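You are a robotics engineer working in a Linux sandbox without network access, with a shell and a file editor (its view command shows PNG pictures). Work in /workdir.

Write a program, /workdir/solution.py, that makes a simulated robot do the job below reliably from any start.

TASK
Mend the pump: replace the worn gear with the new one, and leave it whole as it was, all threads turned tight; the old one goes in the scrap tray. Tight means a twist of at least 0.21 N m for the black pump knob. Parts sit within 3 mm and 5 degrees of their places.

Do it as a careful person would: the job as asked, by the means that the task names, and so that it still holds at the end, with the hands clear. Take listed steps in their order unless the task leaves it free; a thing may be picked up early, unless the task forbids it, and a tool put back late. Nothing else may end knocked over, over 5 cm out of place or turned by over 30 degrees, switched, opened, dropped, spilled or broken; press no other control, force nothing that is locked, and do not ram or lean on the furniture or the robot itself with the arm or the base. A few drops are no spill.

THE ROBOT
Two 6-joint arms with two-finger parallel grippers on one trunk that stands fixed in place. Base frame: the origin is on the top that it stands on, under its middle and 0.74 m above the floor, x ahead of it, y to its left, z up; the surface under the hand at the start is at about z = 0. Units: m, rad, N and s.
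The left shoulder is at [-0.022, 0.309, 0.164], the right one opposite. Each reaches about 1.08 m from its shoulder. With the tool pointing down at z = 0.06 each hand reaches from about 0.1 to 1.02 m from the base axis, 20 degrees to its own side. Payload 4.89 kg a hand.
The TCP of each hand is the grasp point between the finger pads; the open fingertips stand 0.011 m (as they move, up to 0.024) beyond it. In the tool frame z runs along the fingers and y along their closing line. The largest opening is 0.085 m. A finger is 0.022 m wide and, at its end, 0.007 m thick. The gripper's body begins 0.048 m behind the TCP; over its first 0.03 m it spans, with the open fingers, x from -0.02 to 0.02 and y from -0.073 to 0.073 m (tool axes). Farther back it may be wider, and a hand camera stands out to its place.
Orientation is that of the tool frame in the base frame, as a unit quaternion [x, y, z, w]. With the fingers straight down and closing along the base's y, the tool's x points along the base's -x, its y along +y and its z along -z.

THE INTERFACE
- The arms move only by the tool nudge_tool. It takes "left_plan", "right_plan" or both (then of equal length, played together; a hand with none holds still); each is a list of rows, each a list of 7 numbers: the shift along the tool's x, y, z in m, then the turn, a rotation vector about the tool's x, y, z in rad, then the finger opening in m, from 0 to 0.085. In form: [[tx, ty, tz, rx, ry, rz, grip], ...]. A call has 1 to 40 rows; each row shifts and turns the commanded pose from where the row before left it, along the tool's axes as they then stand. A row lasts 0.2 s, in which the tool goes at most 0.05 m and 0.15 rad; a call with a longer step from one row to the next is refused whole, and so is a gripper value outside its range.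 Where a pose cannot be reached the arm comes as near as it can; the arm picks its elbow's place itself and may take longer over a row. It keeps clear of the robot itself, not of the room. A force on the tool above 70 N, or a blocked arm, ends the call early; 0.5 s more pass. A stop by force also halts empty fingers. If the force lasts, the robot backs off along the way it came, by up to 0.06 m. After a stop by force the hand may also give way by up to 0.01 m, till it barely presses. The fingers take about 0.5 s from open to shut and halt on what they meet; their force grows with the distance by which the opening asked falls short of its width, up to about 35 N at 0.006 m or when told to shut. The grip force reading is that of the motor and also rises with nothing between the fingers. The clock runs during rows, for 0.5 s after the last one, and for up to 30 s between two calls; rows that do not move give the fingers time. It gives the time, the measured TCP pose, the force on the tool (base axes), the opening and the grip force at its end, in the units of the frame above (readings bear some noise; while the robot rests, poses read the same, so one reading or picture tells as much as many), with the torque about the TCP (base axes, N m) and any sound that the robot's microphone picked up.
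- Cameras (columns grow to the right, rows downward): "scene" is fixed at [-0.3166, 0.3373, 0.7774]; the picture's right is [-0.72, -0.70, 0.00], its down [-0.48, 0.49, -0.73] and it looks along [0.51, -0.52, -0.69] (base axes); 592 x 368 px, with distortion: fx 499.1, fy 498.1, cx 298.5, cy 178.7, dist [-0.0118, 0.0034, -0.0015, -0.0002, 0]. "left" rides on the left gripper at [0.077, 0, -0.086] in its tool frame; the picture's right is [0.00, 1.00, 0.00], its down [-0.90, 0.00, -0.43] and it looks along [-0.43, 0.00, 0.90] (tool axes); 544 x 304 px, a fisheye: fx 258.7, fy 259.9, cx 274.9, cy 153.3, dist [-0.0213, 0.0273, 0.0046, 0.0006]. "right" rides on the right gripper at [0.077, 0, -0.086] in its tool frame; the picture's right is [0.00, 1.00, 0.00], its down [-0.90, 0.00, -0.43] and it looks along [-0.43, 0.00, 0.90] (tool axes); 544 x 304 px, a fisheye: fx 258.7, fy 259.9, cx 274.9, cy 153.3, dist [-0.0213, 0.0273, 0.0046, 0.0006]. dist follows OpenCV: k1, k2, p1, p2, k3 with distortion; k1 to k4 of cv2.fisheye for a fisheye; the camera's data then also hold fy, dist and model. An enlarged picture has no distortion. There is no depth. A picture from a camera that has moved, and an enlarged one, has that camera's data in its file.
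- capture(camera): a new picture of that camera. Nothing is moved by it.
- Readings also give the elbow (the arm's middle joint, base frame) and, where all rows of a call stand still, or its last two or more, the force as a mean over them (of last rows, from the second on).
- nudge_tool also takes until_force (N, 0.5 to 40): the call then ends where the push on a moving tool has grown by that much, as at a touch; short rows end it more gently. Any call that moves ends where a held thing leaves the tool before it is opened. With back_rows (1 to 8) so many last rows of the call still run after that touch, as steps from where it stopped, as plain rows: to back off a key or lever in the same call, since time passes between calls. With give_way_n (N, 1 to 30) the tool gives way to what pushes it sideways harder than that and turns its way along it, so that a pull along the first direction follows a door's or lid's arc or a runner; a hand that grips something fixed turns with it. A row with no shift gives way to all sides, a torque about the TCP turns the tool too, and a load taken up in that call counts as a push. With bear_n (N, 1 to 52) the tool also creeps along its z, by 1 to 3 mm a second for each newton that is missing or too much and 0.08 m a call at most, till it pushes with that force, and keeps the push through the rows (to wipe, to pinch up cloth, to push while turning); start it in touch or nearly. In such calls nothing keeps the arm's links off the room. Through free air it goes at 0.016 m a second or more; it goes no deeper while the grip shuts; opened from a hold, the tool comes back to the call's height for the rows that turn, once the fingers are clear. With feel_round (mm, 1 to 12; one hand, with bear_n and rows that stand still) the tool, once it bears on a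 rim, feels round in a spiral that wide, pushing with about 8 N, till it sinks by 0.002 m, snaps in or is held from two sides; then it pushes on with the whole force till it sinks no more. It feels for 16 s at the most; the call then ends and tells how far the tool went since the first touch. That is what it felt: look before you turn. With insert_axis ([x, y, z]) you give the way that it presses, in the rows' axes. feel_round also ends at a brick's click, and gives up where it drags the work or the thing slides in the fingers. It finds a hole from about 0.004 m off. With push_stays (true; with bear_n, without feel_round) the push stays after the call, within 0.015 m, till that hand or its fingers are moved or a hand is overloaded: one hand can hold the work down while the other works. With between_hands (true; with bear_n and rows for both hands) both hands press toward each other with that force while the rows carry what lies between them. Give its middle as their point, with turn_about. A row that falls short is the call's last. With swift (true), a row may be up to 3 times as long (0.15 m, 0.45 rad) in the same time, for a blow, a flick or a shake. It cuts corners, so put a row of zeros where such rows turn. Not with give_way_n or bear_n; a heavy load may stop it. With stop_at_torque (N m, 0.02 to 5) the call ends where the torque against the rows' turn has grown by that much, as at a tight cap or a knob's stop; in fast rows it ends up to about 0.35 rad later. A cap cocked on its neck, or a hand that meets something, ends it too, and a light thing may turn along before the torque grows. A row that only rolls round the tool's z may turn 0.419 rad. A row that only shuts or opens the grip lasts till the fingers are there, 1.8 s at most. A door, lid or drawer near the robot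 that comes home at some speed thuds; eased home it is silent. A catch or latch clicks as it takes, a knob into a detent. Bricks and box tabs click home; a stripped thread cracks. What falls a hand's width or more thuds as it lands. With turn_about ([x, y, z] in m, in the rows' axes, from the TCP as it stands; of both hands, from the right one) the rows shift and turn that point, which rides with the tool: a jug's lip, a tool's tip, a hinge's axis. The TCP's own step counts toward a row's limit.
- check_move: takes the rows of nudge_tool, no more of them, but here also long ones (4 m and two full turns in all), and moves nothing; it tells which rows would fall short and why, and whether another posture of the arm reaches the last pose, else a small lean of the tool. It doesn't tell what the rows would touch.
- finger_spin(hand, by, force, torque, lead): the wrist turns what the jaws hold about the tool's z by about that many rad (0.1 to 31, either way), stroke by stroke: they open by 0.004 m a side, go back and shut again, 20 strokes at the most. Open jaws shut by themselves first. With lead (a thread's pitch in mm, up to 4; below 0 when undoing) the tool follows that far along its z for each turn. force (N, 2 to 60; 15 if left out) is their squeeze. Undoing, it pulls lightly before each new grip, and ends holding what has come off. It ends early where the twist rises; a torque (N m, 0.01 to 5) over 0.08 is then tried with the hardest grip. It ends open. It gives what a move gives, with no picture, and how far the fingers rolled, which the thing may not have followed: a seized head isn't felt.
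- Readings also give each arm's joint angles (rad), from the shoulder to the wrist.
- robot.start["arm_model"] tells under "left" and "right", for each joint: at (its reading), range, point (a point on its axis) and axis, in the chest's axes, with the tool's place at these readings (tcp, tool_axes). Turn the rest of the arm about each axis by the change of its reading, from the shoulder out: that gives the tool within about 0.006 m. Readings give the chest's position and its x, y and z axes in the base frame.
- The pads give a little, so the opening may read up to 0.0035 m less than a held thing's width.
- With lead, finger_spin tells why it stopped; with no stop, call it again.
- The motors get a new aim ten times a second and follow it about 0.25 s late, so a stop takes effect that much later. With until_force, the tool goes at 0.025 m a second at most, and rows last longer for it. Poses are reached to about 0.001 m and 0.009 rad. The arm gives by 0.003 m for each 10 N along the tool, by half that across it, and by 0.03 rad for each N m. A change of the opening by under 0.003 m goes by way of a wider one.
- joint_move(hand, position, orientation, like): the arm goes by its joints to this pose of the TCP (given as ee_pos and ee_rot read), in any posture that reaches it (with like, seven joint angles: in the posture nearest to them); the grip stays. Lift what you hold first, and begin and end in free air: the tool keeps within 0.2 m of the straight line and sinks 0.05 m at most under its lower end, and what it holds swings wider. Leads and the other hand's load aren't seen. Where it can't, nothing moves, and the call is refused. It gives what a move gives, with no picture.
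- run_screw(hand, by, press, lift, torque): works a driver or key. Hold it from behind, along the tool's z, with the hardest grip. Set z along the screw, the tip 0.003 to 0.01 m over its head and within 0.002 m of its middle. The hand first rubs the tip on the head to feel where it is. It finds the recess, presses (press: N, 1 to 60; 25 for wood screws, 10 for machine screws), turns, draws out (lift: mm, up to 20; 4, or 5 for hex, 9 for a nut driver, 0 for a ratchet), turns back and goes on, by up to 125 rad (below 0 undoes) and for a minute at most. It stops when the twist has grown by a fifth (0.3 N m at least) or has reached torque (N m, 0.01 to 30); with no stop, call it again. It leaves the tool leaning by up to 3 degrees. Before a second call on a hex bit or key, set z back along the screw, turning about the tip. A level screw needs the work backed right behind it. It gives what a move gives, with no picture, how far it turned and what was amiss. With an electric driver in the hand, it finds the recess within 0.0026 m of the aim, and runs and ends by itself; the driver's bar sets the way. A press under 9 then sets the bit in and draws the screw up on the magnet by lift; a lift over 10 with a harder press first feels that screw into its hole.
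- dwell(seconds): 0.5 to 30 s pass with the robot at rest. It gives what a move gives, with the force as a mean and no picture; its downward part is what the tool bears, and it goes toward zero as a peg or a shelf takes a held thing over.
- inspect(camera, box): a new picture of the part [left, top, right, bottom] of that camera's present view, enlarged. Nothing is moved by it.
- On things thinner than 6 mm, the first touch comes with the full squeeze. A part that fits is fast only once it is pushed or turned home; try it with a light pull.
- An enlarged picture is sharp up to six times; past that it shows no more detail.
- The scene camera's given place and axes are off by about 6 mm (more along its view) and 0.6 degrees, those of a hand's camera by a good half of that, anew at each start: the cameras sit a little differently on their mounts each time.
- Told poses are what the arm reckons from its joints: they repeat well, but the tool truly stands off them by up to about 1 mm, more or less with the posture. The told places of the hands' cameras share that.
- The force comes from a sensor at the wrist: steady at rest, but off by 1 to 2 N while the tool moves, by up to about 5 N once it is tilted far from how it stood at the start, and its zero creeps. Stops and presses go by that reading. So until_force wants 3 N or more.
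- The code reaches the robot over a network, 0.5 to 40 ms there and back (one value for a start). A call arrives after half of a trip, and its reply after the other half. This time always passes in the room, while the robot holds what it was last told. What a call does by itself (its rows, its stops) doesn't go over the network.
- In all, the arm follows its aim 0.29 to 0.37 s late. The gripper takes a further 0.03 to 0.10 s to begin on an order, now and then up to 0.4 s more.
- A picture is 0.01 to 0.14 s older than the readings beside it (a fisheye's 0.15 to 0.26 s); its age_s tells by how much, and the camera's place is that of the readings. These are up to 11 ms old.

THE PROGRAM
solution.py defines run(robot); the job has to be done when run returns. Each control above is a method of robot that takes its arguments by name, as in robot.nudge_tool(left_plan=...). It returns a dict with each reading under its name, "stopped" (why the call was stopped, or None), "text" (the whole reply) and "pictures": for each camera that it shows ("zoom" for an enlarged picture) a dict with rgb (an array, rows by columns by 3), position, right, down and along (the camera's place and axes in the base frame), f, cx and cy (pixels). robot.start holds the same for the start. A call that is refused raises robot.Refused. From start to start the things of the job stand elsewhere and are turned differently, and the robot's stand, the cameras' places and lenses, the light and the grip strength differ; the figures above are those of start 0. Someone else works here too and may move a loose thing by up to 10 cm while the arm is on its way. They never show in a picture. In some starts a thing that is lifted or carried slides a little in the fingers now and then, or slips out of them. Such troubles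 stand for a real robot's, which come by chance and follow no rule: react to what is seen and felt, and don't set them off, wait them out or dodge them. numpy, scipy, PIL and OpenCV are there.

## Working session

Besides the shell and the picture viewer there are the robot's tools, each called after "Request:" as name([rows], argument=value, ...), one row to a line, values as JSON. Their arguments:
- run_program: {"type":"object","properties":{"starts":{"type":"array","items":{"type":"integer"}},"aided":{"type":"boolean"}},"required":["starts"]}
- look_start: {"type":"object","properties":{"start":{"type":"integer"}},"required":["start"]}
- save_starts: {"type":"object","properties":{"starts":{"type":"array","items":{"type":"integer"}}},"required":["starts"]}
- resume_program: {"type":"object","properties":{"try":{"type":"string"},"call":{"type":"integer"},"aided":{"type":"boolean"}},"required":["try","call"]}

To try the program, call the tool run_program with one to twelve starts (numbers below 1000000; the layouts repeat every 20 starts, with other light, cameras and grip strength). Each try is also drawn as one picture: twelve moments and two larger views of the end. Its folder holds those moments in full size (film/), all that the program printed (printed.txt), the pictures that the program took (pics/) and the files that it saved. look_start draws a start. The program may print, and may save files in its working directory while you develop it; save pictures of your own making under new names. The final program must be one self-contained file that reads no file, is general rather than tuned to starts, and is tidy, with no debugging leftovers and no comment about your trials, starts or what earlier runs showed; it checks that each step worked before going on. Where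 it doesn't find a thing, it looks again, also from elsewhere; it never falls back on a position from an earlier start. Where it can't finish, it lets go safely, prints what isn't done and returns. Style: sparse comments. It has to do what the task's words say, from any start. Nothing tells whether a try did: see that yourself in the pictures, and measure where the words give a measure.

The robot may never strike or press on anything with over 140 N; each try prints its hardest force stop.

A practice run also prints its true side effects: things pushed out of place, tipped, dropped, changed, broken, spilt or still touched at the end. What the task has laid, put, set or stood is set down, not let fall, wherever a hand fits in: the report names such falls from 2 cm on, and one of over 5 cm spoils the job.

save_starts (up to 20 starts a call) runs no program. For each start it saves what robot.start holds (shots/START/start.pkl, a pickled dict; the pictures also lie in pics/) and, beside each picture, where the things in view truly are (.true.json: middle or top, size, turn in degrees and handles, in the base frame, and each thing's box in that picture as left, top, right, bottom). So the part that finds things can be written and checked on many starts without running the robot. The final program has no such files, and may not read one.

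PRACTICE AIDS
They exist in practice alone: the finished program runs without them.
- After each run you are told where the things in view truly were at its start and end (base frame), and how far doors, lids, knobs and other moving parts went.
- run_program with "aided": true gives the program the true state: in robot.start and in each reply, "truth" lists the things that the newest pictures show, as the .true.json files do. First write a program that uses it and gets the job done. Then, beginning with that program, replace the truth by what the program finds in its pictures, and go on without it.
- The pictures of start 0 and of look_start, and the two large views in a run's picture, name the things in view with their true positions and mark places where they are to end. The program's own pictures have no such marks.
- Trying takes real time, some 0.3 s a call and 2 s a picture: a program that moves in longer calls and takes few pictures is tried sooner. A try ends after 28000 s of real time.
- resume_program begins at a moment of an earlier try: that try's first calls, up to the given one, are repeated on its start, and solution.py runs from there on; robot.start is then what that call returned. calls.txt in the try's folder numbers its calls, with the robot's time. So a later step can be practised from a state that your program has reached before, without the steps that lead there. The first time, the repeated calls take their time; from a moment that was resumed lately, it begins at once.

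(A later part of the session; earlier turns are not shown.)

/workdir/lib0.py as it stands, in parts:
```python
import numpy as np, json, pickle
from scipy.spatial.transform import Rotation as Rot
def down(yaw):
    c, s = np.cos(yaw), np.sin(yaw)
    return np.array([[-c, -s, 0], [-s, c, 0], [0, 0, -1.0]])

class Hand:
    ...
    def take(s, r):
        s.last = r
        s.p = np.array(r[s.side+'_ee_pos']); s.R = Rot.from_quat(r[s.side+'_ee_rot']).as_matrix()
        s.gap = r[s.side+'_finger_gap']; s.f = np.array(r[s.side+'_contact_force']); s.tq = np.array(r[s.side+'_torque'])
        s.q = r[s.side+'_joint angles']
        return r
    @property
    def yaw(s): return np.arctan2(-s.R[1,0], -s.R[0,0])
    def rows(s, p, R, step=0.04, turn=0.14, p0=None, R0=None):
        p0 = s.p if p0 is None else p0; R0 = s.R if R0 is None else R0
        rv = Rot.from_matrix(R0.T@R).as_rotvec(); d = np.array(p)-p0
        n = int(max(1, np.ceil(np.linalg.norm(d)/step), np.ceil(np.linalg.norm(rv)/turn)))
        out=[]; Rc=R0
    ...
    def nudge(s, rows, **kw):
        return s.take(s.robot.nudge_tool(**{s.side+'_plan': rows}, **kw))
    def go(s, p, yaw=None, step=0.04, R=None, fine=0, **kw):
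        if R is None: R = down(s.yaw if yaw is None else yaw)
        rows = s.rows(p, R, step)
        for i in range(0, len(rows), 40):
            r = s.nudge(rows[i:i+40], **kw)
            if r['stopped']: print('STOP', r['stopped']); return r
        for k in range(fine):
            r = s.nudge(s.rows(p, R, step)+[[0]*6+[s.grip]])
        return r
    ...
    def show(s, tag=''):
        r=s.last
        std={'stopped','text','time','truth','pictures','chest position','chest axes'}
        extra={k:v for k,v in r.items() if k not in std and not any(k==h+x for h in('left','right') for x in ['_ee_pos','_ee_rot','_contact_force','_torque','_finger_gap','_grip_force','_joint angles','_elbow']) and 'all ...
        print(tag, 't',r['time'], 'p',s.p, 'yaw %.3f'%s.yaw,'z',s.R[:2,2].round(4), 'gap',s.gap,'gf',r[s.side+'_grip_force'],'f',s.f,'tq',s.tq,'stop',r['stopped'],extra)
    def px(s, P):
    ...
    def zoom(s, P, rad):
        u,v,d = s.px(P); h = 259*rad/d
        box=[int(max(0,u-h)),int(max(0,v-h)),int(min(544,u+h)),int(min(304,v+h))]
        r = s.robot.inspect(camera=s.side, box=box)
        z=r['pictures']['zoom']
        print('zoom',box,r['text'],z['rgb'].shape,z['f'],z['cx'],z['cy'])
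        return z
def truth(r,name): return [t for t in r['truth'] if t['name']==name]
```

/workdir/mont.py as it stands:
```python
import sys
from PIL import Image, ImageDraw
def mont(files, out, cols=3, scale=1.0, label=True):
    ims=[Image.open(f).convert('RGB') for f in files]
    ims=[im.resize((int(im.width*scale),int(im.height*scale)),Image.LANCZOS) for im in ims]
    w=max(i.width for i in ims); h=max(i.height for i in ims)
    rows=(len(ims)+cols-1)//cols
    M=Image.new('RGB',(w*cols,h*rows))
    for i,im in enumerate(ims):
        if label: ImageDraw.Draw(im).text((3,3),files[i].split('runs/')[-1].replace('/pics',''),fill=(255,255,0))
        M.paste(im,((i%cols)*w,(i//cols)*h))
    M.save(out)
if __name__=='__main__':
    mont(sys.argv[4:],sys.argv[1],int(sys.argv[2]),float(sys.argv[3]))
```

```bash
cd /workdir; grep -v -E '^(left_|right_|chest|time|fingers|strokes)' runs/003_start1/printed.txt | cut -c1-420; ls runs/003_start1/pics/*.png; python3 mont.py /tmp/a.png 4 0.8 $(ls runs/003_start1/pics/*.png | grep -v 000_ | head -12)
```

```text
 t 4.4 p [ 0.2501 -0.0705  0.2136] yaw -0.002 z [-0.004  0.004] gap 0.0851 gf 0.0 f [-0.2  0.6  0.6] tq [-0.08 -0.04  0.01] stop None {}
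 t 5.2 p [ 0.2502 -0.0705  0.2133] yaw 0.000 z [-0.002  0.006] gap 0.0851 gf 0.1 f [ 0.1  0.7 -0.1] tq [-0.09  0.02  0.01] stop None {}
 t 6.0 p [ 0.2498 -0.0714  0.2124] yaw -0.002 z [ 0.004 -0.006] gap 0.0851 gf 0.0 f [0.8 1.  0.7] tq [-0.14  0.12  0.01] stop None {}
 t 7.2 p [ 0.2497 -0.0713  0.2124] yaw 0.000 z [ 0.004 -0.006] gap 0.0851 gf 0.1 f [0.6 1.2 0.5] tq [-0.15  0.09 -0.01] stop None {'left_mean force': [0.44, -0.2, 0.12], 'right_mean force': [0.57, 1.22, 0.55]}
zoom [239, 71, 312, 144] 7.13 times; it has an f, cx and cy of its own (544, 544, 3) 1844.9 267.2 609.7
zoom [222, 0, 440, 211] 1.91 times; it has an f, cx and cy of its own (544, 544, 3) 492.9 116.8 404.0
 t 9.4 p [ 0.2298 -0.0708  0.1323] yaw 0.006 z [ 0.004 -0.002] gap 0.0851 gf 0.0 f [0.9 1.4 0.8] tq [-0.2   0.13  0.  ] stop None {}
zoom [221, 127, 327, 233] 4.89 times; it has an f, cx and cy of its own (544, 544, 3) 1264.0 276.5 133.5
 t 13.4 p [ 0.2294 -0.0717  0.1337] yaw -1.568 z [-0.0057  0.0028] gap 0.0851 gf 0.0 f [0.3 0.7 0.1] tq [-0.12  0.05  0.  ] stop None {}
zoom [223, 125, 328, 230] 4.95 times; it has an f, cx and cy of its own (544, 544, 3) 1280.2 268.7 145.0
 t 17.4 p [ 0.2303 -0.0707  0.1328] yaw -0.002 z [ 0.002 -0.002] gap 0.0851 gf 0.0 f [-0.6  0.2  0.2] tq [-0.02 -0.08  0.  ] stop None {}
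 t 20.8 p [ 0.2299 -0.0707  0.1005] yaw -0.002 z [-0.006  0.002] gap 0.0451 gf 0.0 f [ 0.9  0.5 -0.3] tq [-0.07  0.13  0.  ] stop None {}
zoom [188, 130, 359, 301] 2.69 times; it has an f, cx and cy of its own (544, 544, 3) 697.1 276.7 70.4
closed t 22.4 p [ 0.23   -0.071   0.1005] yaw -0.002 z [-0.006  0.   ] gap 0.0317 gf 30.7 f [ 0.7 -1.6  0.8] tq [-0.1   0.02  0.01] stop None {'left_mean force': [0.04, 0.15, -0.12], 'right_mean force': [0.68, -1.11, 0.6]}
zoom [189, 130, 360, 301] 2.69 times; it has an f, cx and cy of its own (544, 544, 3) 697.1 273.2 70.6
spin t 46.9 p [ 0.2304 -0.0708  0.1013] yaw 3.138 z [-0.006 -0.01 ] gap 0.0477 gf 0.1 f [-0.5  0.6 -0.1] tq [-0.08 -0.07 -0.02] stop None {'left_mean force': [0.15, -0.06, -0.01], 'right_mean force': [-0.49, 0.92, 0.19], 'fingers rolled': -6.283, 'strokes': 3}
zoom [190, 130, 360, 300] 2.72 times; it has an f, cx and cy of its own (544, 544, 3) 703.4 271.4 70.9
[{'name': 'black pump knob', 'centre': [0.23, 0.031, 0.082], 'size': [0.032, 0.032, 0.023], 'yaw': -90.0, 'tilt': 0, 'foot_top_z': [0.07, 0.093]}, {'name': 'black pump knob', 'centre': [0.23, -0.071, 0.083], 'size': [0.032, 0.032, 0.023], 'yaw': -90.0, 'tilt': 0, 'foot_top_z': [0.071, 0.094]}]
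spin t 81.0 p [ 0.2293 -0.071   0.1021] yaw 3.134 z [-0.004 -0.004] gap 0.0477 gf 0.0 f [ 0.2  1.  -0.7] tq [-0.13  0.03  0.  ] stop None {'left_mean force': [0.26, 0.43, -0.14], 'right_mean force': [0.26, 0.91, -0.49], 'fingers rolled': -6.283, 'strokes': 3}
zoom [189, 127, 359, 297] 2.73 times; it has an f, cx and cy of its own (544, 544, 3) 707.0 275.0 80.2
[{'name': 'black pump knob', 'centre': [0.23, 0.031, 0.082], 'size': [0.032, 0.032, 0.023], 'yaw': -90.0, 'tilt': 0, 'foot_top_z': [0.07, 0.093]}, {'name': 'black pump knob', 'centre': [0.23, -0.071, 0.084], 'size': [0.032, 0.032, 0.023], 'yaw': -90.0, 'tilt': 0, 'foot_top_z': [0.072, 0.095]}]
spin t 114.8 p [ 0.2294 -0.0709  0.1028] yaw 3.132 z [0.004 0.002] gap 0.0477 gf 0.1 f [0.8 1.  0.5] tq [-0.15  0.11  0.  ] stop None {'left_mean force': [0.21, 0.15, 0.17], 'right_mean force': [0.89, 0.78, 0.38], 'fingers rolled': -6.283, 'strokes': 3}
zoom [190, 127, 359, 296] 2.75 times; it has an f, cx and cy of its own (544, 544, 3) 712.6 273.2 80.8
[{'name': 'black pump knob', 'centre': [0.23, 0.031, 0.082], 'size': [0.032, 0.032, 0.023], 'yaw': -90.0, 'tilt': 0, 'foot_top_z': [0.07, 0.093]}, {'name': 'black pump knob', 'centre': [0.23, -0.071, 0.085], 'size': [0.032, 0.032, 0.023], 'yaw': -90.0, 'tilt': 0, 'foot_top_z': [0.073, 0.096]}]
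spin t 148.3 p [ 0.2293 -0.0712  0.1035] yaw 3.130 z [0.004 0.008] gap 0.0477 gf 0.0 f [ 0.1  0.  -0.6] tq [0.02 0.02 0.  ] stop None {'left_mean force': [0.11, -0.21, 0.06], 'right_mean force': [0.34, -0.01, -0.78], 'fingers rolled': -6.283, 'strokes': 3}
zoom [190, 126, 358, 295] 2.78 times; it has an f, cx and cy of its own (544, 544, 3) 718.6 274.8 82.5
[{'name': 'black pump knob', 'centre': [0.23, 0.031, 0.082], 'size': [0.032, 0.032, 0.023], 'yaw': -90.0, 'tilt': 0, 'foot_top_z': [0.07, 0.093]}, {'name': 'black pump knob', 'centre': [0.23, -0.071, 0.086], 'size': [0.032, 0.032, 0.023], 'yaw': -89.0, 'tilt': 0, 'foot_top_z': [0.074, 0.097]}]
runs/003_start1/pics/000_left.png
runs/003_start1/pics/000_right.png
runs/003_start1/pics/000_scene.png
runs/003_start1/pics/008_right.png
runs/003_start1/pics/009_zoom.png
runs/003_start1/pics/010_zoom.png
runs/003_start1/pics/011_zoom.png
runs/003_start1/pics/014_zoom.png
runs/003_start1/pics/018_zoom.png
runs/003_start1/pics/025_zoom.png
runs/003_start1/pics/026_zoom.png
runs/003_start1/pics/028_zoom.png
runs/003_start1/pics/031_zoom.png
runs/003_start1/pics/032_right.png
runs/003_start1/pics/035_zoom.png
runs/003_start1/pics/036_right.png
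runs/003_start1/pics/039_zoom.png
runs/003_start1/pics/040_right.png
runs/003_start1/pics/043_zoom.png
runs/003_start1/pics/044_right.png
```

View /tmp/a.png

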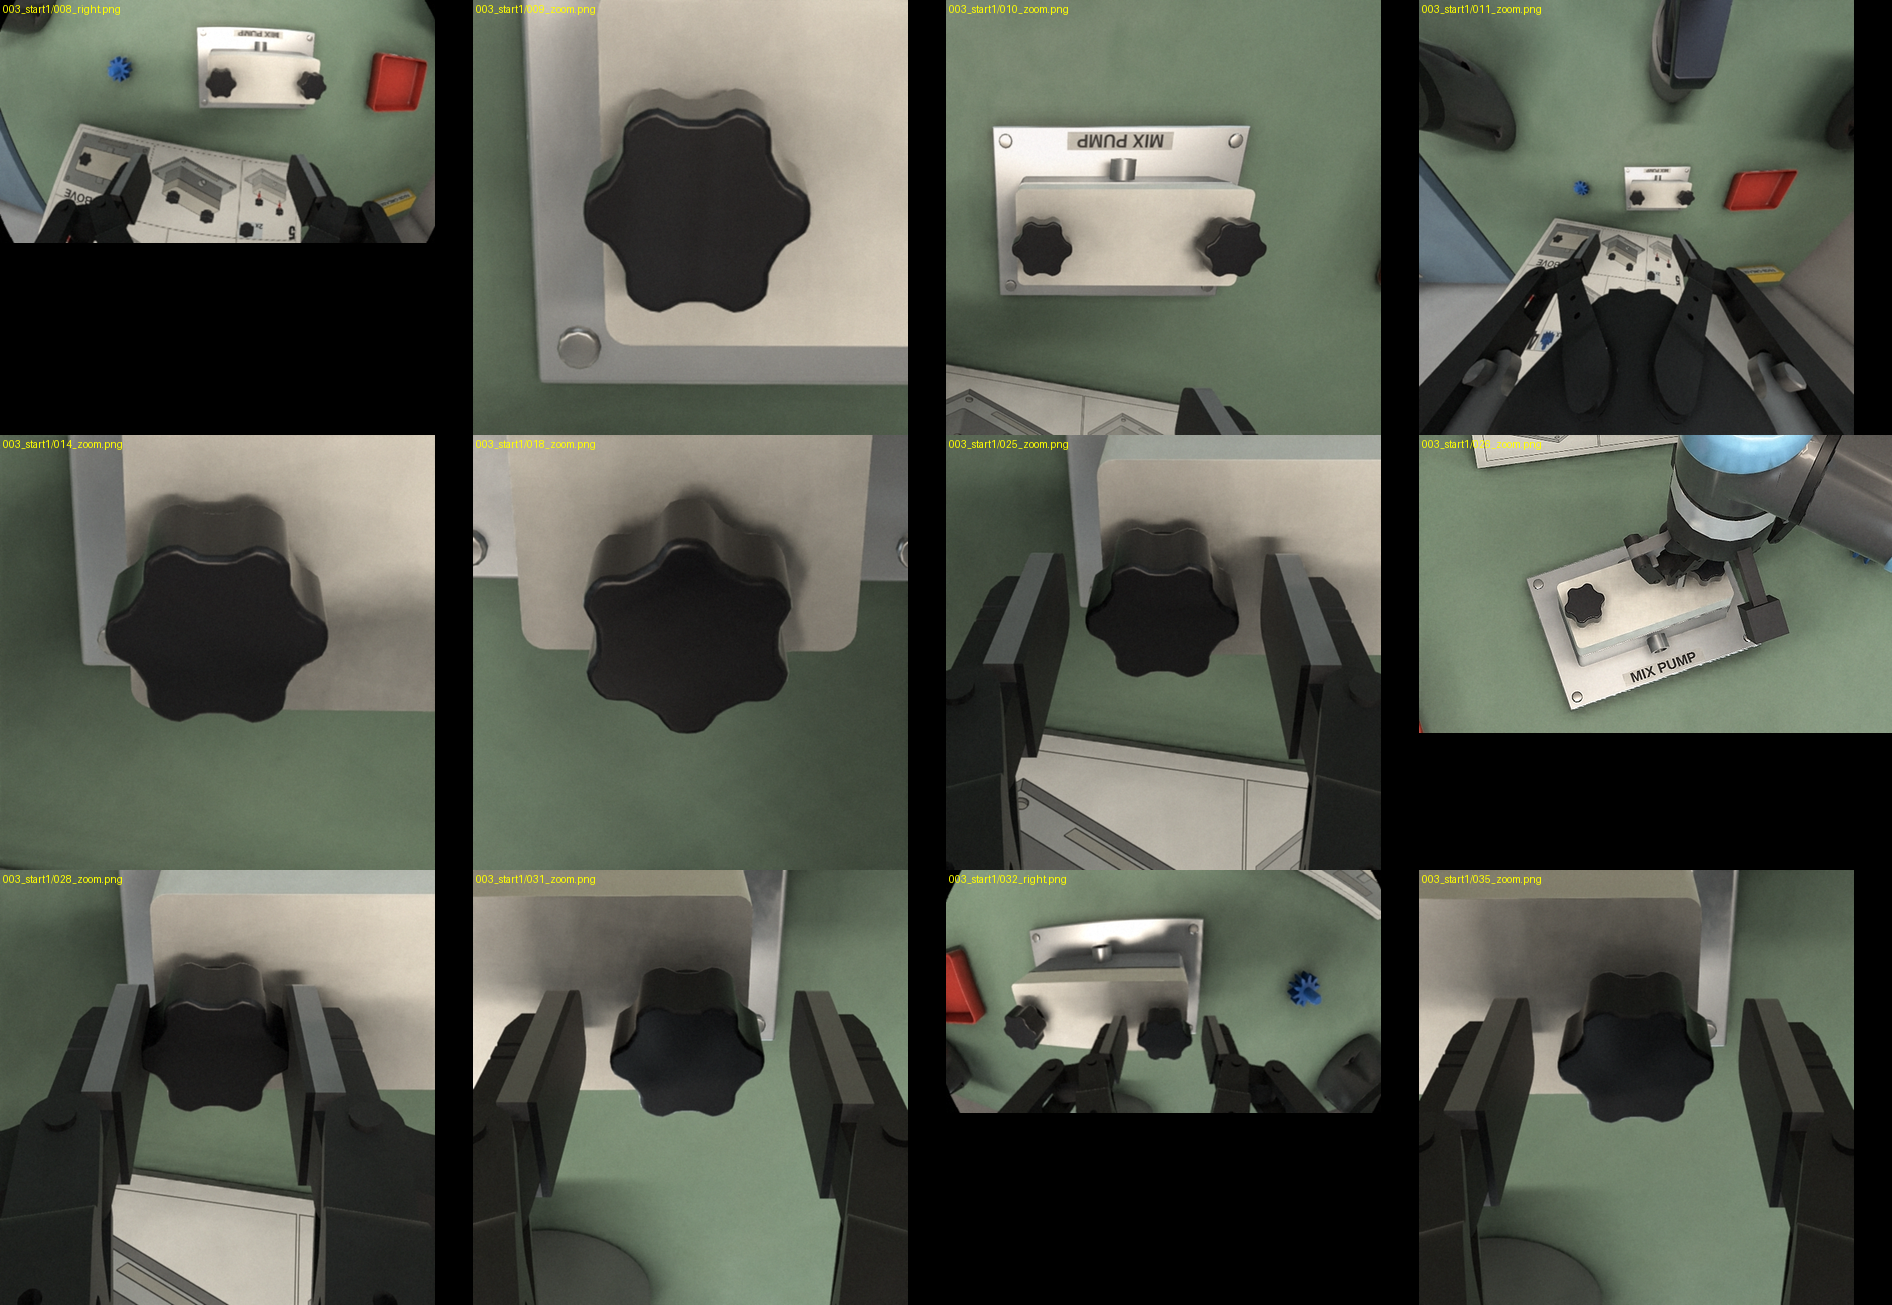

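```bash
cd /workdir; tail -16 runs/003_start1/calls.txt; cat > e1.py <<'E'
import time
def run(robot):
    h=Hand(robot,'right'); h.grip=0.047
    K=np.array([0.23,-0.071,0.093])
    h.show('start')
    h.go([0.23,-0.0715,0.101],step=0.01)
    for i in range(4):
        t=time.time()
        r=h.take(robot.finger_spin(hand='right',by=-25,lead=-1.0,force=30)); h.show('spin')
        print('real',time.time()-t, [l for l in r['text'].split('\n') if not l.startswith(('left','right_','chest'))])
        h.zoom(K,0.04)
        print(truth(robot.capture(camera='right'),'black pump knob')[1])
        if h.gap<0.035: break
    h.grip=0
    h.go(h.p+[0,0,0.03],step=0.005); h.show('lift')
    h.zoom(h.p+[0,0,-0.02],0.04)
    robot.inspect(camera="scene", box=[265,165,365,260])
    h.go(h.p+[0,0,0.03],0)
    h.go([0.215,-0.071,0.15]);h.zoom([0.23,-0.071,0.075],0.02)
    h.zoom(h.p+[0,0,-0.02],0.03)
    print(truth(robot.capture(camera='right'),'black pump knob')[1])
E
cat lib0.py e1.py > solution.py
```

```text
22 20.8 s inspect
23 20.8 s inspect
24 22.4 s nudge_tool
25 22.4 s inspect
26 46.9 s finger_spin
27 46.9 s inspect
28 46.9 s capture
29 81.0 s finger_spin
30 81.0 s inspect
31 81.1 s capture
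32 114.8 s finger_spin
33 114.8 s inspect
34 114.8 s capture
35 148.3 s finger_spin
36 148.3 s inspect
37 148.3 s capture
```

Request:
resume_program(try="003_start1", call=35, aided=true)

```text
start 1: the program ran to its end; ended at 214 s after 12 calls; force stops 0; side effects: pump knob is still touched; picture: runs/004_start1/film.png
truly, at the start (base frame, m): new gear middle [0.224, -0.227, 0.018], turned -68.0 degrees; white pump cover middle [0.23, -0.02, 0.058], turned -90.0 degrees; black pump knob middle [0.23, 0.031, 0.082], turned -90.0 degrees; black pump knob middle [0.23, -0.071, 0.082], turned -90.0 degrees; scrap tray top [0.23, 0.25, 0.004], turned -87.0 degrees; leaflet middle [0.455, -0.152, 0.133], turned -101.0 degrees; grease carton middle [0.56, 0.41, 0.02], turned -82.0 degrees
truly, at the end (base frame, m): new gear middle [0.224, -0.227, 0.018], turned -68.0 degrees; white pump cover middle [0.23, -0.02, 0.058], turned -90.0 degrees; black pump knob middle [0.23, 0.031, 0.082], turned -90.0 degrees; black pump knob middle [0.215, -0.072, 0.134], turned -50.0 degrees; scrap tray top [0.23, 0.25, 0.004], turned -87.0 degrees; leaflet middle [0.455, -0.152, 0.133], turned -101.0 degrees; scrap tray middle [0.23, 0.25, 0.014], turned -87.0 degrees; grease carton middle [0.56, 0.41, 0.02], turned -82.0 degrees
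0.06, 0.42, 0.0], [0.0411, 0.2833, 0.0], [0.0411, 0.2833, 0.0], [0.0463, 0.4148, 0.4248], [0.4334, 0.3612, 0.4556], [0.416, 0.2354, 0.4556], [0.515, 0.2219, 0.3555]], 'axis': [[0.0, 0.0, -1.0], [0.1371, 0.9906, 0.0], [0.0, 0.0, 0.0], [0.1371, 0.9906, 0.0], [-0.1371, -0.9906, 0.0], [0.9906, -0.1371, -0.001], [0.0008, -0.0015, 1.0]], 'slides': [False, False, False, False, False, False, False], 'tcp': [0.5149, 0.2221, 0.2134], 'tool_axes': [[-1.0, 0.0045, 0.0008], [0.0045, 1.0, 0.0015], [-0.0008, 0.0015, -1.0]]}, 'right': {'at': [0.02374, -0.1419, 0.0, 1.72543, 1.58336, 1.57027, 0.02443], 'range': [[-2.96706, 2.96706], [-1.65806, 1.95477], [0.0, 0.0], [0.03491, 2.86234], [-1.15192, 4.76475], [-2.96706, 2.96706], [-3.05433, 3.05433]], 'point': [[0.06, -0.42, 0.0], [0.0567, -0.282, 0.0], [0.0567, -0.282, 0.0], [-0.0003, -0.4144, 0.4208], [0.3916, -0.4051, 0.4157], [0.3886, -0.2782, 0.4157], [0.4885, -0.2757, 0.3157]], 'axis': [[0.0, 0.0, 1.0], [-0.0237, 0.9997, 0.0], [0.0, 0.0, 0.0], [-0.0237, 0.9997, 0.0], [0.0237, -0.9997, 0.0], [-0.9997, -0.0237, 0.0002], [-0.0003, 0.0006, -1.0]], 'slides': [False, False, False, False, False, False, False], 'tcp': [0.4885, -0.2757, 0.1737], 'tool_axes': [[-1.0, 0.0007, 0.0003], [0.0007, 1.0, 0.0006], [-0.0003, 0.0006, -1.0]]}}}
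spin t 210.2 p [ 0.2298 -0.0712  0.1088] yaw -2.816 z [-0.0003  0.0141] gap 0.0317 gf 30.8 f [ 0.8  0.2 -0.5] tq [-0.02  0.12 -0.01] stop it has come off its thread and is still held {'fingers rolled': -12.915, 'strokes': 5}
real 105.14374494552612 ['time: 210.2', 'fingers rolled: -12.915', 'strokes: 5', 'stopped: it has come off its thread and is still held']
zoom [193, 123, 356, 286] 2.91 times; it has an f, cx and cy of its own (544, 544, 3) 753.7 273.3 97.1
{'name': 'black pump knob', 'centre': [0.23, -0.071, 0.092], 'size': [0.032, 0.032, 0.023], 'yaw': -71.0, 'tilt': 0, 'foot_top_z': [0.081, 0.104]}
lift t 212.1 p [ 0.2298 -0.0712  0.1393] yaw -2.814 z [-0.0056 -0.0029] gap 0.0317 gf 30.9 f [ 0.2  1.1 -1. ] tq [-0.16  0.02  0.  ] stop None {}
zoom [195, 121, 353, 279] 3.05 times; it has an f, cx and cy of its own (544, 544, 3) 787.8 275.2 107.2
zoom [258, 107, 318, 166] 7.84 times; it has an f, cx and cy of its own (544, 544, 3) 2029.4 166.0 406.8
zoom [215, 141, 334, 259] 4.21 times; it has an f, cx and cy of its own (544, 544, 3) 1090.4 273.7 57.7
{'name': 'black pump knob', 'centre': [0.215, -0.072, 0.134], 'size': [0.032, 0.032, 0.023], 'yaw': -50.0, 'tilt': 1, 'foot_top_z': [0.122, 0.146]}
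```

```bash
cd /workdir; ls runs
```

```text
002_start1
003_start1
004_start1
```

```bash
cd /workdir; cat runs/004_start1/calls.txt | tail -13; ls -la --time-style=full-iso runs/004_start1/pics/*.png runs/003_start1/pics/*.png | awk '{print $7,$9}'; python3 mont.py /tmp/a.png 3 1 $(ls runs/004_start1/pics/*zoom.png | tail -5)
```

```text
35 148.3 s finger_spin
36 149.1 s nudge_tool
37 210.2 s finger_spin
38 210.2 s inspect
39 210.2 s capture
40 212.1 s nudge_tool
41 212.1 s inspect
42 212.1 s inspect
43 213.5 s nudge_tool
44 214.3 s nudge_tool
45 214.3 s inspect
46 214.3 s inspect
47 214.3 s capture
00:00:00.000000000 runs/003_start1/pics/000_left.png
00:00:00.000000000 runs/003_start1/pics/000_right.png
00:00:00.000000000 runs/003_start1/pics/000_scene.png
00:00:00.000000000 runs/003_start1/pics/008_right.png
00:00:00.000000000 runs/003_start1/pics/009_zoom.png
00:00:00.000000000 runs/003_start1/pics/010_zoom.png
00:00:00.000000000 runs/003_start1/pics/011_zoom.png
00:00:00.000000000 runs/003_start1/pics/014_zoom.png
00:00:00.000000000 runs/003_start1/pics/018_zoom.png
00:00:00.000000000 runs/003_start1/pics/025_zoom.png
00:00:00.000000000 runs/003_start1/pics/026_zoom.png
00:00:00.000000000 runs/003_start1/pics/028_zoom.png
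00:00:00.000000000 runs/003_start1/pics/031_zoom.png
00:00:00.000000000 runs/003_start1/pics/032_right.png
00:00:00.000000000 runs/003_start1/pics/035_zoom.png
00:00:00.000000000 runs/003_start1/pics/036_right.png
00:00:00.000000000 runs/003_start1/pics/039_zoom.png
00:00:00.000000000 runs/003_start1/pics/040_right.png
00:00:00.000000000 runs/003_start1/pics/043_zoom.png
00:00:00.000000000 runs/003_start1/pics/044_right.png
00:00:00.000000000 runs/004_start1/pics/047_zoom.png
00:00:00.000000000 runs/004_start1/pics/048_right.png
00:00:00.000000000 runs/004_start1/pics/050_zoom.png
00:00:00.000000000 runs/004_start1/pics/051_zoom.png
00:00:00.000000000 runs/004_start1/pics/054_zoom.png
00:00:00.000000000 runs/004_start1/pics/055_zoom.png
00:00:00.000000000 runs/004_start1/pics/056_right.png
```

View /tmp/a.png

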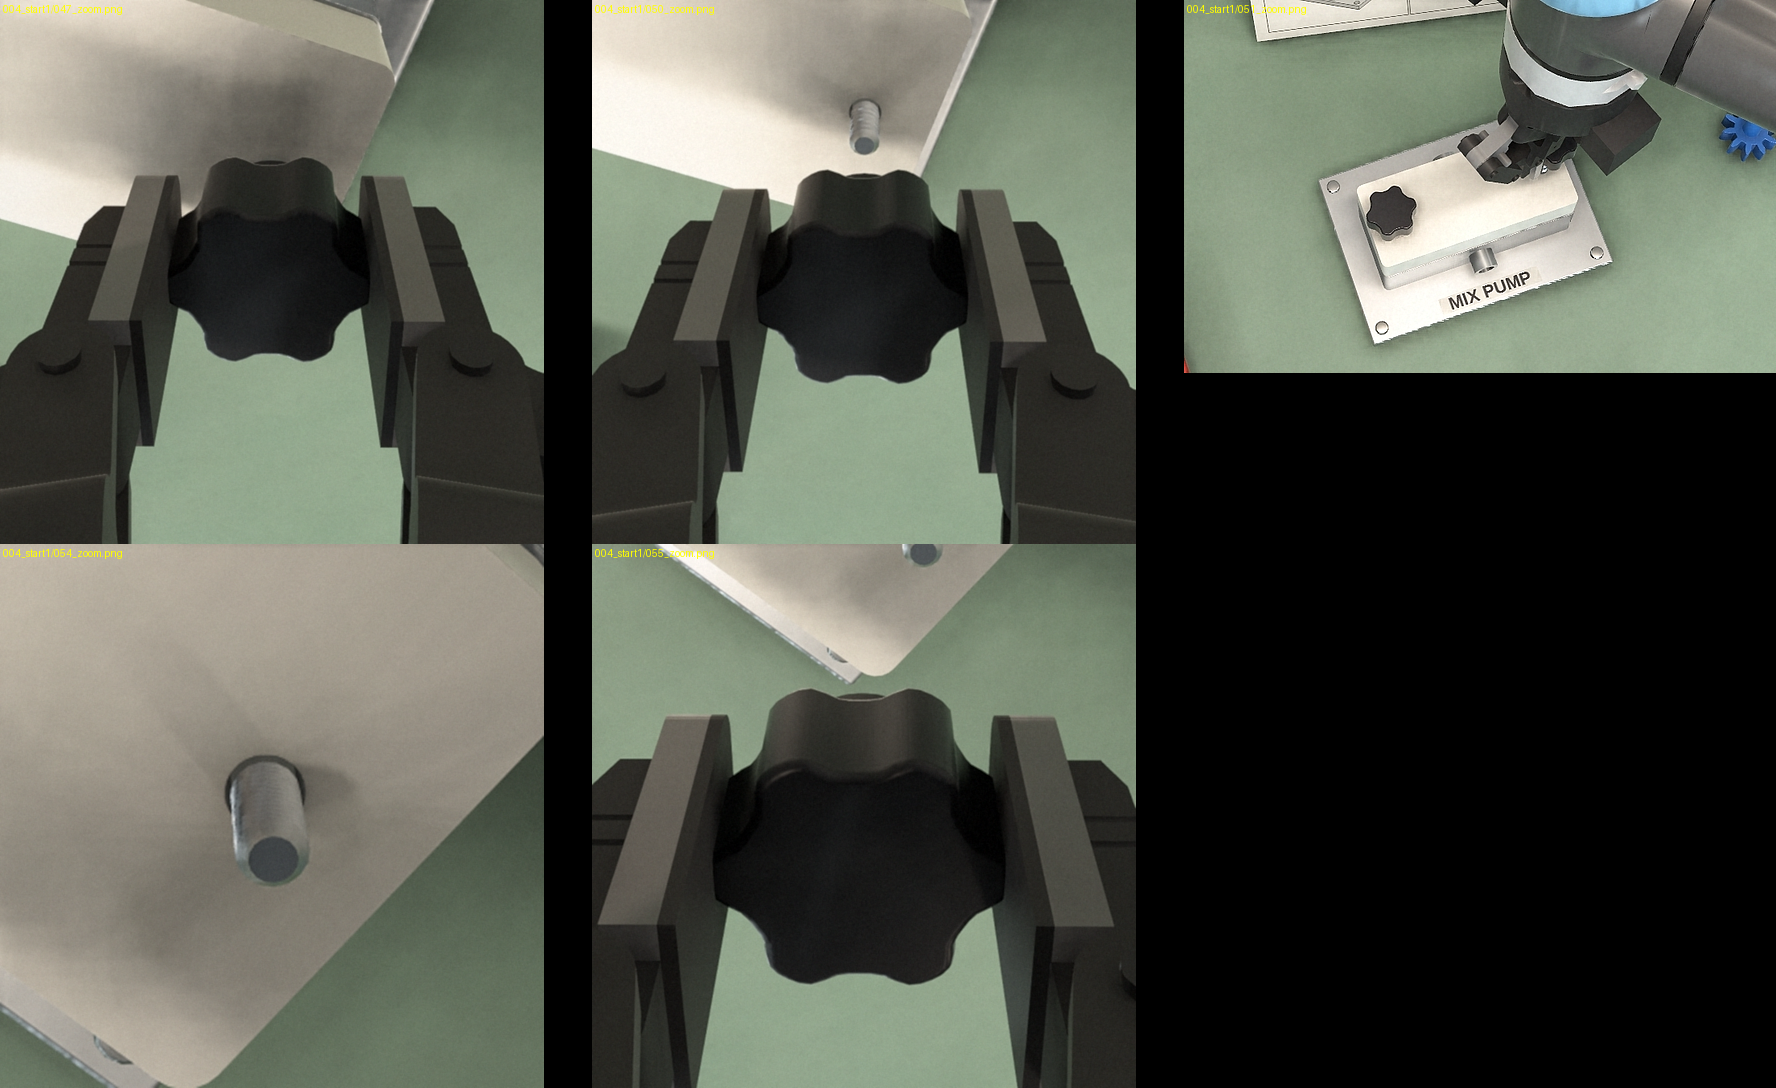

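```bash
cd /workdir; python3 - <<'E'
s=open('lib0.py').read()
s=s.replace("""    def yaw(s): return np.arctan2(-s.R[1,0], -s.R[0,0])""","""    def yaw(s):
        y=np.arctan2(-s.R[1,0], -s.R[0,0]); u=(s.q[0]-s.q[6])*(1 if s.side=='right' else -1)
        return y+2*np.pi*np.round((u-y)/2/np.pi)
    def roll_rows(s, a, dz=0.0, rate=0.41):
        n=int(np.ceil(abs(a)/rate)); return [[0,0,-dz/n,0,0,-a/n,s.grip]]*n""")
s=s.replace("""        rows = s.rows(p, R, step)
""","""        if yaw is not None and abs(yaw-s.yaw)>1.0: s.nudge(s.roll_rows(yaw-s.yaw))
        rows = s.rows(p, R, step)
""")
s=s.replace("'truth','pictures',","'truth','pictures','arm_model','left_mean force',")
s=s.replace("        print('zoom',box,r['text'],z['rgb'].shape,z['f'],z['cx'],z['cy'])\n","")
s=s.replace("import numpy as np, json, pickle","import numpy as np, json, pickle, time\nnp.set_printoptions(suppress=True,linewidth=200,precision=4)\nT0=time.time()")
s=s.replace("print(tag, 't',r['time'],","print(tag, 't',r['time'],'real %.0f'%(time.time()-T0),")
open('lib0.py','w').write(s)
E
cat > e2.py <<'E'
def run(robot):
    print('wall',time.time())
    h=Hand(robot,'right'); l=Hand(robot,'left')
    l.go(l.p+[0,0,0.38-l.p[2]]); l.go([0.42,0.32,0.38],0)
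    h.go(h.p+[0,0,0.38-h.p[2]]); h.go([0.40,-0.25,0.38],0); h.show()
    cov=truth(robot.start,'white pump cover')[0]['centre']
    if abs(cov[1]+0.12)<0.01:
        P=np.array([0.25,-0.15,0.2])
        h.go(P,0); h.show()
        for i in range(3): h.nudge([[0]*6+[0.085]]); h.show('still')
        for d in [0.0002]*6+[-0.0002]*6: h.nudge([[d,0,0,0,0,0,0.085]]); h.show('x%g'%d)
        for d in [0.0004]*3+[-0.0004]*3: h.nudge([[0,d,0,0,0,0,0.085]]+[[0]*6+[0.085]]*2); h.show('y%g'%d)
        for d in [0.01,-0.01]*3: h.nudge([[0,0,d,0,0,0,0.085]]); h.show('z%g'%d)
        for d in [0.01,-0.01]*2: h.nudge([[0,0,d/5,0,0,0,0.085]]*5+[[0]*6+[0.085]]*2); h.show('zs%g'%d)
        for d in [0.003]*3+[-0.003]*3: h.nudge([[0,0,0,d,0,0,0.085]]); h.show('rx%g'%d)
    else:
      for yaw in [0,np.pi/2,-np.pi/2,np.pi*0.99]:
        print('yaw',yaw)
        for x in [0.05,0.1,0.13,0.18,0.23,0.3,0.45]:
            line=''
            for y in [-0.35,-0.2,-0.1,0,0.1,0.2,0.3,0.4]:
                R=down(yaw); d=h.R.T@(np.array([x,y,0.25])-h.p)
                rows=[[0,0,0,0,0,-yaw,0.085],[*(R.T@(np.array([x,y,0.25])-h.p)),0,0,0,0.085],[0,0,0.15,0,0,0,0.085],[0,0,0.065,0,0,0,0.085]]
                t=robot.check_move(right_plan=[[float(v) for v in r] for r in rows])['text']
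                if 'short' not in t: line+='  ok    '
                else:
                    import re
                    line+='  '+''.join(sorted(set(re.findall(r'row (\d):',t)))).ljust(4)+('B' if 'body' in t else 'O' if 'other' in t else 'R')+' '
            print(x,line)
      print(t)
      h.show()
    print('wall',time.time())
E
cat lib0.py e2.py > solution.py
```

```text
(no output)
```

Request:
run_program(starts=[0,1], aided=true)

```text
start 0: the program ran to its end; ended at 46 s after 42 calls; force stops 0; side effects: none; picture: runs/005_start0/film.png
truly, at the start (base frame, m): new gear middle [0.193, -0.345, 0.018], turned 46.0 degrees; white pump cover middle [0.23, -0.12, 0.058], turned -90.0 degrees; black pump knob middle [0.23, -0.069, 0.082], turned -90.0 degrees; black pump knob middle [0.23, -0.171, 0.082], turned -90.0 degrees; scrap tray top [0.23, 0.15, 0.004], turned -87.0 degrees; leaflet middle [0.416, -0.117, 0.133], turned -90.0 degrees; scrap tray middle [0.23, 0.15, 0.014], turned -87.0 degrees
truly, at the end (base frame, m): new gear middle [0.193, -0.345, 0.018], turned 46.0 degrees; white pump cover middle [0.23, -0.12, 0.058], turned -90.0 degrees; black pump knob middle [0.23, -0.069, 0.082], turned -90.0 degrees; black pump knob middle [0.23, -0.171, 0.082], turned -90.0 degrees; scrap tray top [0.23, 0.15, 0.004], turned -87.0 degrees; leaflet middle [0.416, -0.117, 0.133], turned -90.0 degrees; scrap tray middle [0.23, 0.15, 0.014], turned -87.0 degrees; grease carton middle [0.56, 0.31, 0.02], turned -82.0 degrees
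0.2 -0.4] tq [-0.03  0.06  0.  ] stop None {}
z-0.01 t 29.8 real 46 p [ 0.2495 -0.1495  0.2016] yaw -0.002 z [-0.002  0.008] gap 0.0852 gf 0.1 f [-0.1  0.2  0.1] tq [-0.02  0.   -0.01] stop None {}
z0.01 t 30.7 real 47 p [ 0.2499 -0.1495  0.1916] yaw -0.002 z [-0.002  0.008] gap 0.0852 gf 0.2 f [ 0.4  0.1 -0.2] tq [0.   0.07 0.01] stop None {}
z-0.01 t 31.5 real 49 p [ 0.2496 -0.1495  0.2014] yaw -0.002 z [-0.002  0.008] gap 0.0852 gf 0.0 f [ 0.1  0.2 -0.3] tq [-0.01  0.03 -0.02] stop None {}
z0.01 t 32.3 real 50 p [ 0.2499 -0.1498  0.1917] yaw -0.002 z [-0.002  0.008] gap 0.0852 gf 0.1 f [0.3 0.5 0. ] tq [-0.06  0.06  0.01] stop None {}
z-0.01 t 33.2 real 51 p [ 0.2496 -0.1495  0.2012] yaw -0.002 z [-0.002  0.008] gap 0.0852 gf 0.1 f [0.3 0.  0. ] tq [-0.01  0.05 -0.01] stop None {}
zs0.01 t 35.2 real 54 p [ 0.2497 -0.1493  0.1914] yaw -0.002 z [-0.002  0.008] gap 0.0852 gf 0.1 f [ 0.1  0.4 -0.8] tq [-0.03  0.03  0.01] stop None {'right_mean force': [0.21, 0.16, -0.47]}
zs-0.01 t 37.2 real 57 p [ 0.2497 -0.1496  0.2015] yaw -0.002 z [-0.002  0.008] gap 0.0852 gf 0.0 f [ 0.   0.1 -0.2] tq [ 0.01  0.   -0.01] stop None {'right_mean force': [0.12, 0.07, 0.05]}
zs0.01 t 39.3 real 60 p [ 0.2497 -0.1493  0.191 ] yaw -0.002 z [-0.002  0.008] gap 0.0852 gf 0.0 f [0.2 0.4 0.3] tq [-0.06  0.03  0.01] stop None {'right_mean force': [0.2, 0.42, 0.28]}
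zs-0.01 t 41.3 real 63 p [ 0.2495 -0.1495  0.2014] yaw -0.002 z [-0.002  0.008] gap 0.0852 gf 0.1 f [ 0.1  0.2 -0.2] tq [-0.01  0.04 -0.01] stop None {'right_mean force': [0.33, 0.24, -0.17]}
rx0.003 t 42.1 real 64 p [ 0.2495 -0.1495  0.2014] yaw -0.002 z [-0.002  0.008] gap 0.0852 gf 0.0 f [ 0.5  0.3 -0.1] tq [-0.03  0.08 -0.02] stop None {}
rx0.003 t 43.0 real 65 p [ 0.2495 -0.1495  0.2014] yaw -0.002 z [-0.002  0.008] gap 0.0852 gf 0.0 f [ 0.4  0.2 -0.3] tq [-0.02  0.07 -0.01] stop None {}
rx0.003 t 43.8 real 66 p [ 0.2498 -0.1494  0.2015] yaw -0.002 z [-0.002 -0.004] gap 0.0852 gf 0.1 f [ 0.4  0.5 -0.1] tq [-0.07  0.08 -0.02] stop None {}
rx-0.003 t 44.6 real 67 p [ 0.2498 -0.1493  0.2015] yaw -0.002 z [-0.002 -0.004] gap 0.0852 gf 0.0 f [ 0.5  0.6 -0.3] tq [-0.09  0.08  0.  ] stop None {}
rx-0.003 t 45.5 real 69 p [ 0.2497 -0.1494  0.2014] yaw -0.002 z [-0.002  0.006] gap 0.0852 gf 0.0 f [ 0.8  0.5 -0.4] tq [-0.06  0.13 -0.02] stop None {}
rx-0.003 t 46.3 real 70 p [ 0.2498 -0.1494  0.2015] yaw -0.002 z [-0.002  0.006] gap 0.0852 gf 0.1 f [ 0.8  0.7 -0.5] tq [-0.08  0.13 -0.02] stop None {}
wall 1798014685.5731776

start 1: the program ran to its end; ended at 5 s after 228 calls; force stops 0; side effects: none; picture: runs/005_start1/film.png
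truly, at the start (base frame, m): new gear middle [0.224, -0.227, 0.018], turned -68.0 degrees; white pump cover middle [0.23, -0.02, 0.058], turned -90.0 degrees; black pump knob middle [0.23, 0.031, 0.082], turned -90.0 degrees; black pump knob middle [0.23, -0.071, 0.082], turned -90.0 degrees; scrap tray top [0.23, 0.25, 0.004], turned -87.0 degrees; leaflet middle [0.455, -0.152, 0.133], turned -101.0 degrees; grease carton middle [0.56, 0.41, 0.02], turned -82.0 degrees
truly, at the end (base frame, m): new gear middle [0.224, -0.227, 0.018], turned -68.0 degrees; white pump cover middle [0.23, -0.02, 0.058], turned -90.0 degrees; black pump knob middle [0.23, 0.031, 0.082], turned -90.0 degrees; black pump knob middle [0.23, -0.071, 0.082], turned -90.0 degrees; scrap tray top [0.23, 0.25, 0.004], turned -87.0 degrees; leaflet middle [0.455, -0.152, 0.133], turned -101.0 degrees; grease carton middle [0.56, 0.41, 0.02], turned -82.0 degrees; scrap tray middle [0.23, 0.25, 0.014], turned -87.0 degrees
4628.434392
 t 4.5 real 7 p [ 0.4002 -0.25    0.3802] yaw -0.002 z [0. 0.] gap 0.0851 gf 0.1 f [ 0.6  0.6 -0.5] tq [-0.08  0.07 -0.01] stop None {}
yaw 0
0.05   2   R   4   B   ok      2   B   ok      2   O   2   O   2   O 
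0.1   2   R   4   B   ok      4   B   ok      2   O   2   O   2   O 
0.13   2   R   4   B   ok      ok      ok      2   O   2   O   3   O 
0.18   2   B   ok      ok      ok      ok      3   O   3   O   2   O 
0.23   3   B   ok      ok      ok      ok      ok      3   O   2   O 
0.3   ok      ok      ok      ok      ok      ok      2   O   2   O 
0.45   ok      ok      ok      ok      ok      ok      2   O   2   O 
yaw 1.5707963267948966
0.05   2   R   4   B   ok      3   B   ok      2   O   2   O   2   O 
0.1   2   R   4   B   ok      4   B   ok      2   O   2   O   2   O 
0.13   2   R   4   B   ok      ok      ok      2   O   2   O   2   O 
0.18   2   B   ok      ok      ok      ok      3   O   3   O   2   O 
0.23   3   B   ok      ok      ok      ok      ok      3   O   2   O 
0.3   ok      ok      ok      ok      ok      ok      2   O   2   O 
0.45   ok      ok      ok      ok      ok      ok      2   O   2   O 
yaw -1.5707963267948966
0.05   2   R   4   B   ok      3   B   3   O   2   O   2   O   2   O 
0.1   2   R   4   B   ok      4   B   ok      2   O   2   O   2   O 
0.13   2   R   4   B   ok      ok      ok      2   O   2   O   2   O 
0.18   2   B   ok      ok      ok      ok      3   O   3   O   2   O 
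0.23   3   B   ok      ok      ok      ok      ok      3   O   2   O 
0.3   ok      ok      ok      ok      ok      ok      2   O   2   O 
0.45   ok      ok      ok      ok      ok      ok      2   O   2   O 
yaw 3.1101767270538954
0.05   2   R   4   B   ok      3   B   ok      2   O   2   O   2   O 
0.1   2   R   4   B   ok      ok      ok      2   O   2   O   2   O 
0.13   2   R   4   B   ok      ok      ok      2   O   2   O   3   O 
0.18   2   R   ok      ok      ok      ok      ok      3   O   2   O 
0.23   2   R   ok      ok      ok      ok      ok      ok      2   O 
0.3   2   O   ok      ok      ok      ok      ok      2   O   2   O 
0.45   2   O   ok      ok      ok      ok      ok      2   O   2   O 
right hand would fall short: row 2, 3, 4 (row 2: the arm would meet the other arm; short by 0.187 m and 0.0 rad; another posture of the arm reaches the last pose)
 t 4.5 real 94 p [ 0.4002 -0.25    0.3802] yaw -0.002 z [0. 0.] gap 0.0851 gf 0.1 f [ 0.6  0.6 -0.5] tq [-0.08  0.07 -0.01] stop None {}
wall 1798014722.1661465
```

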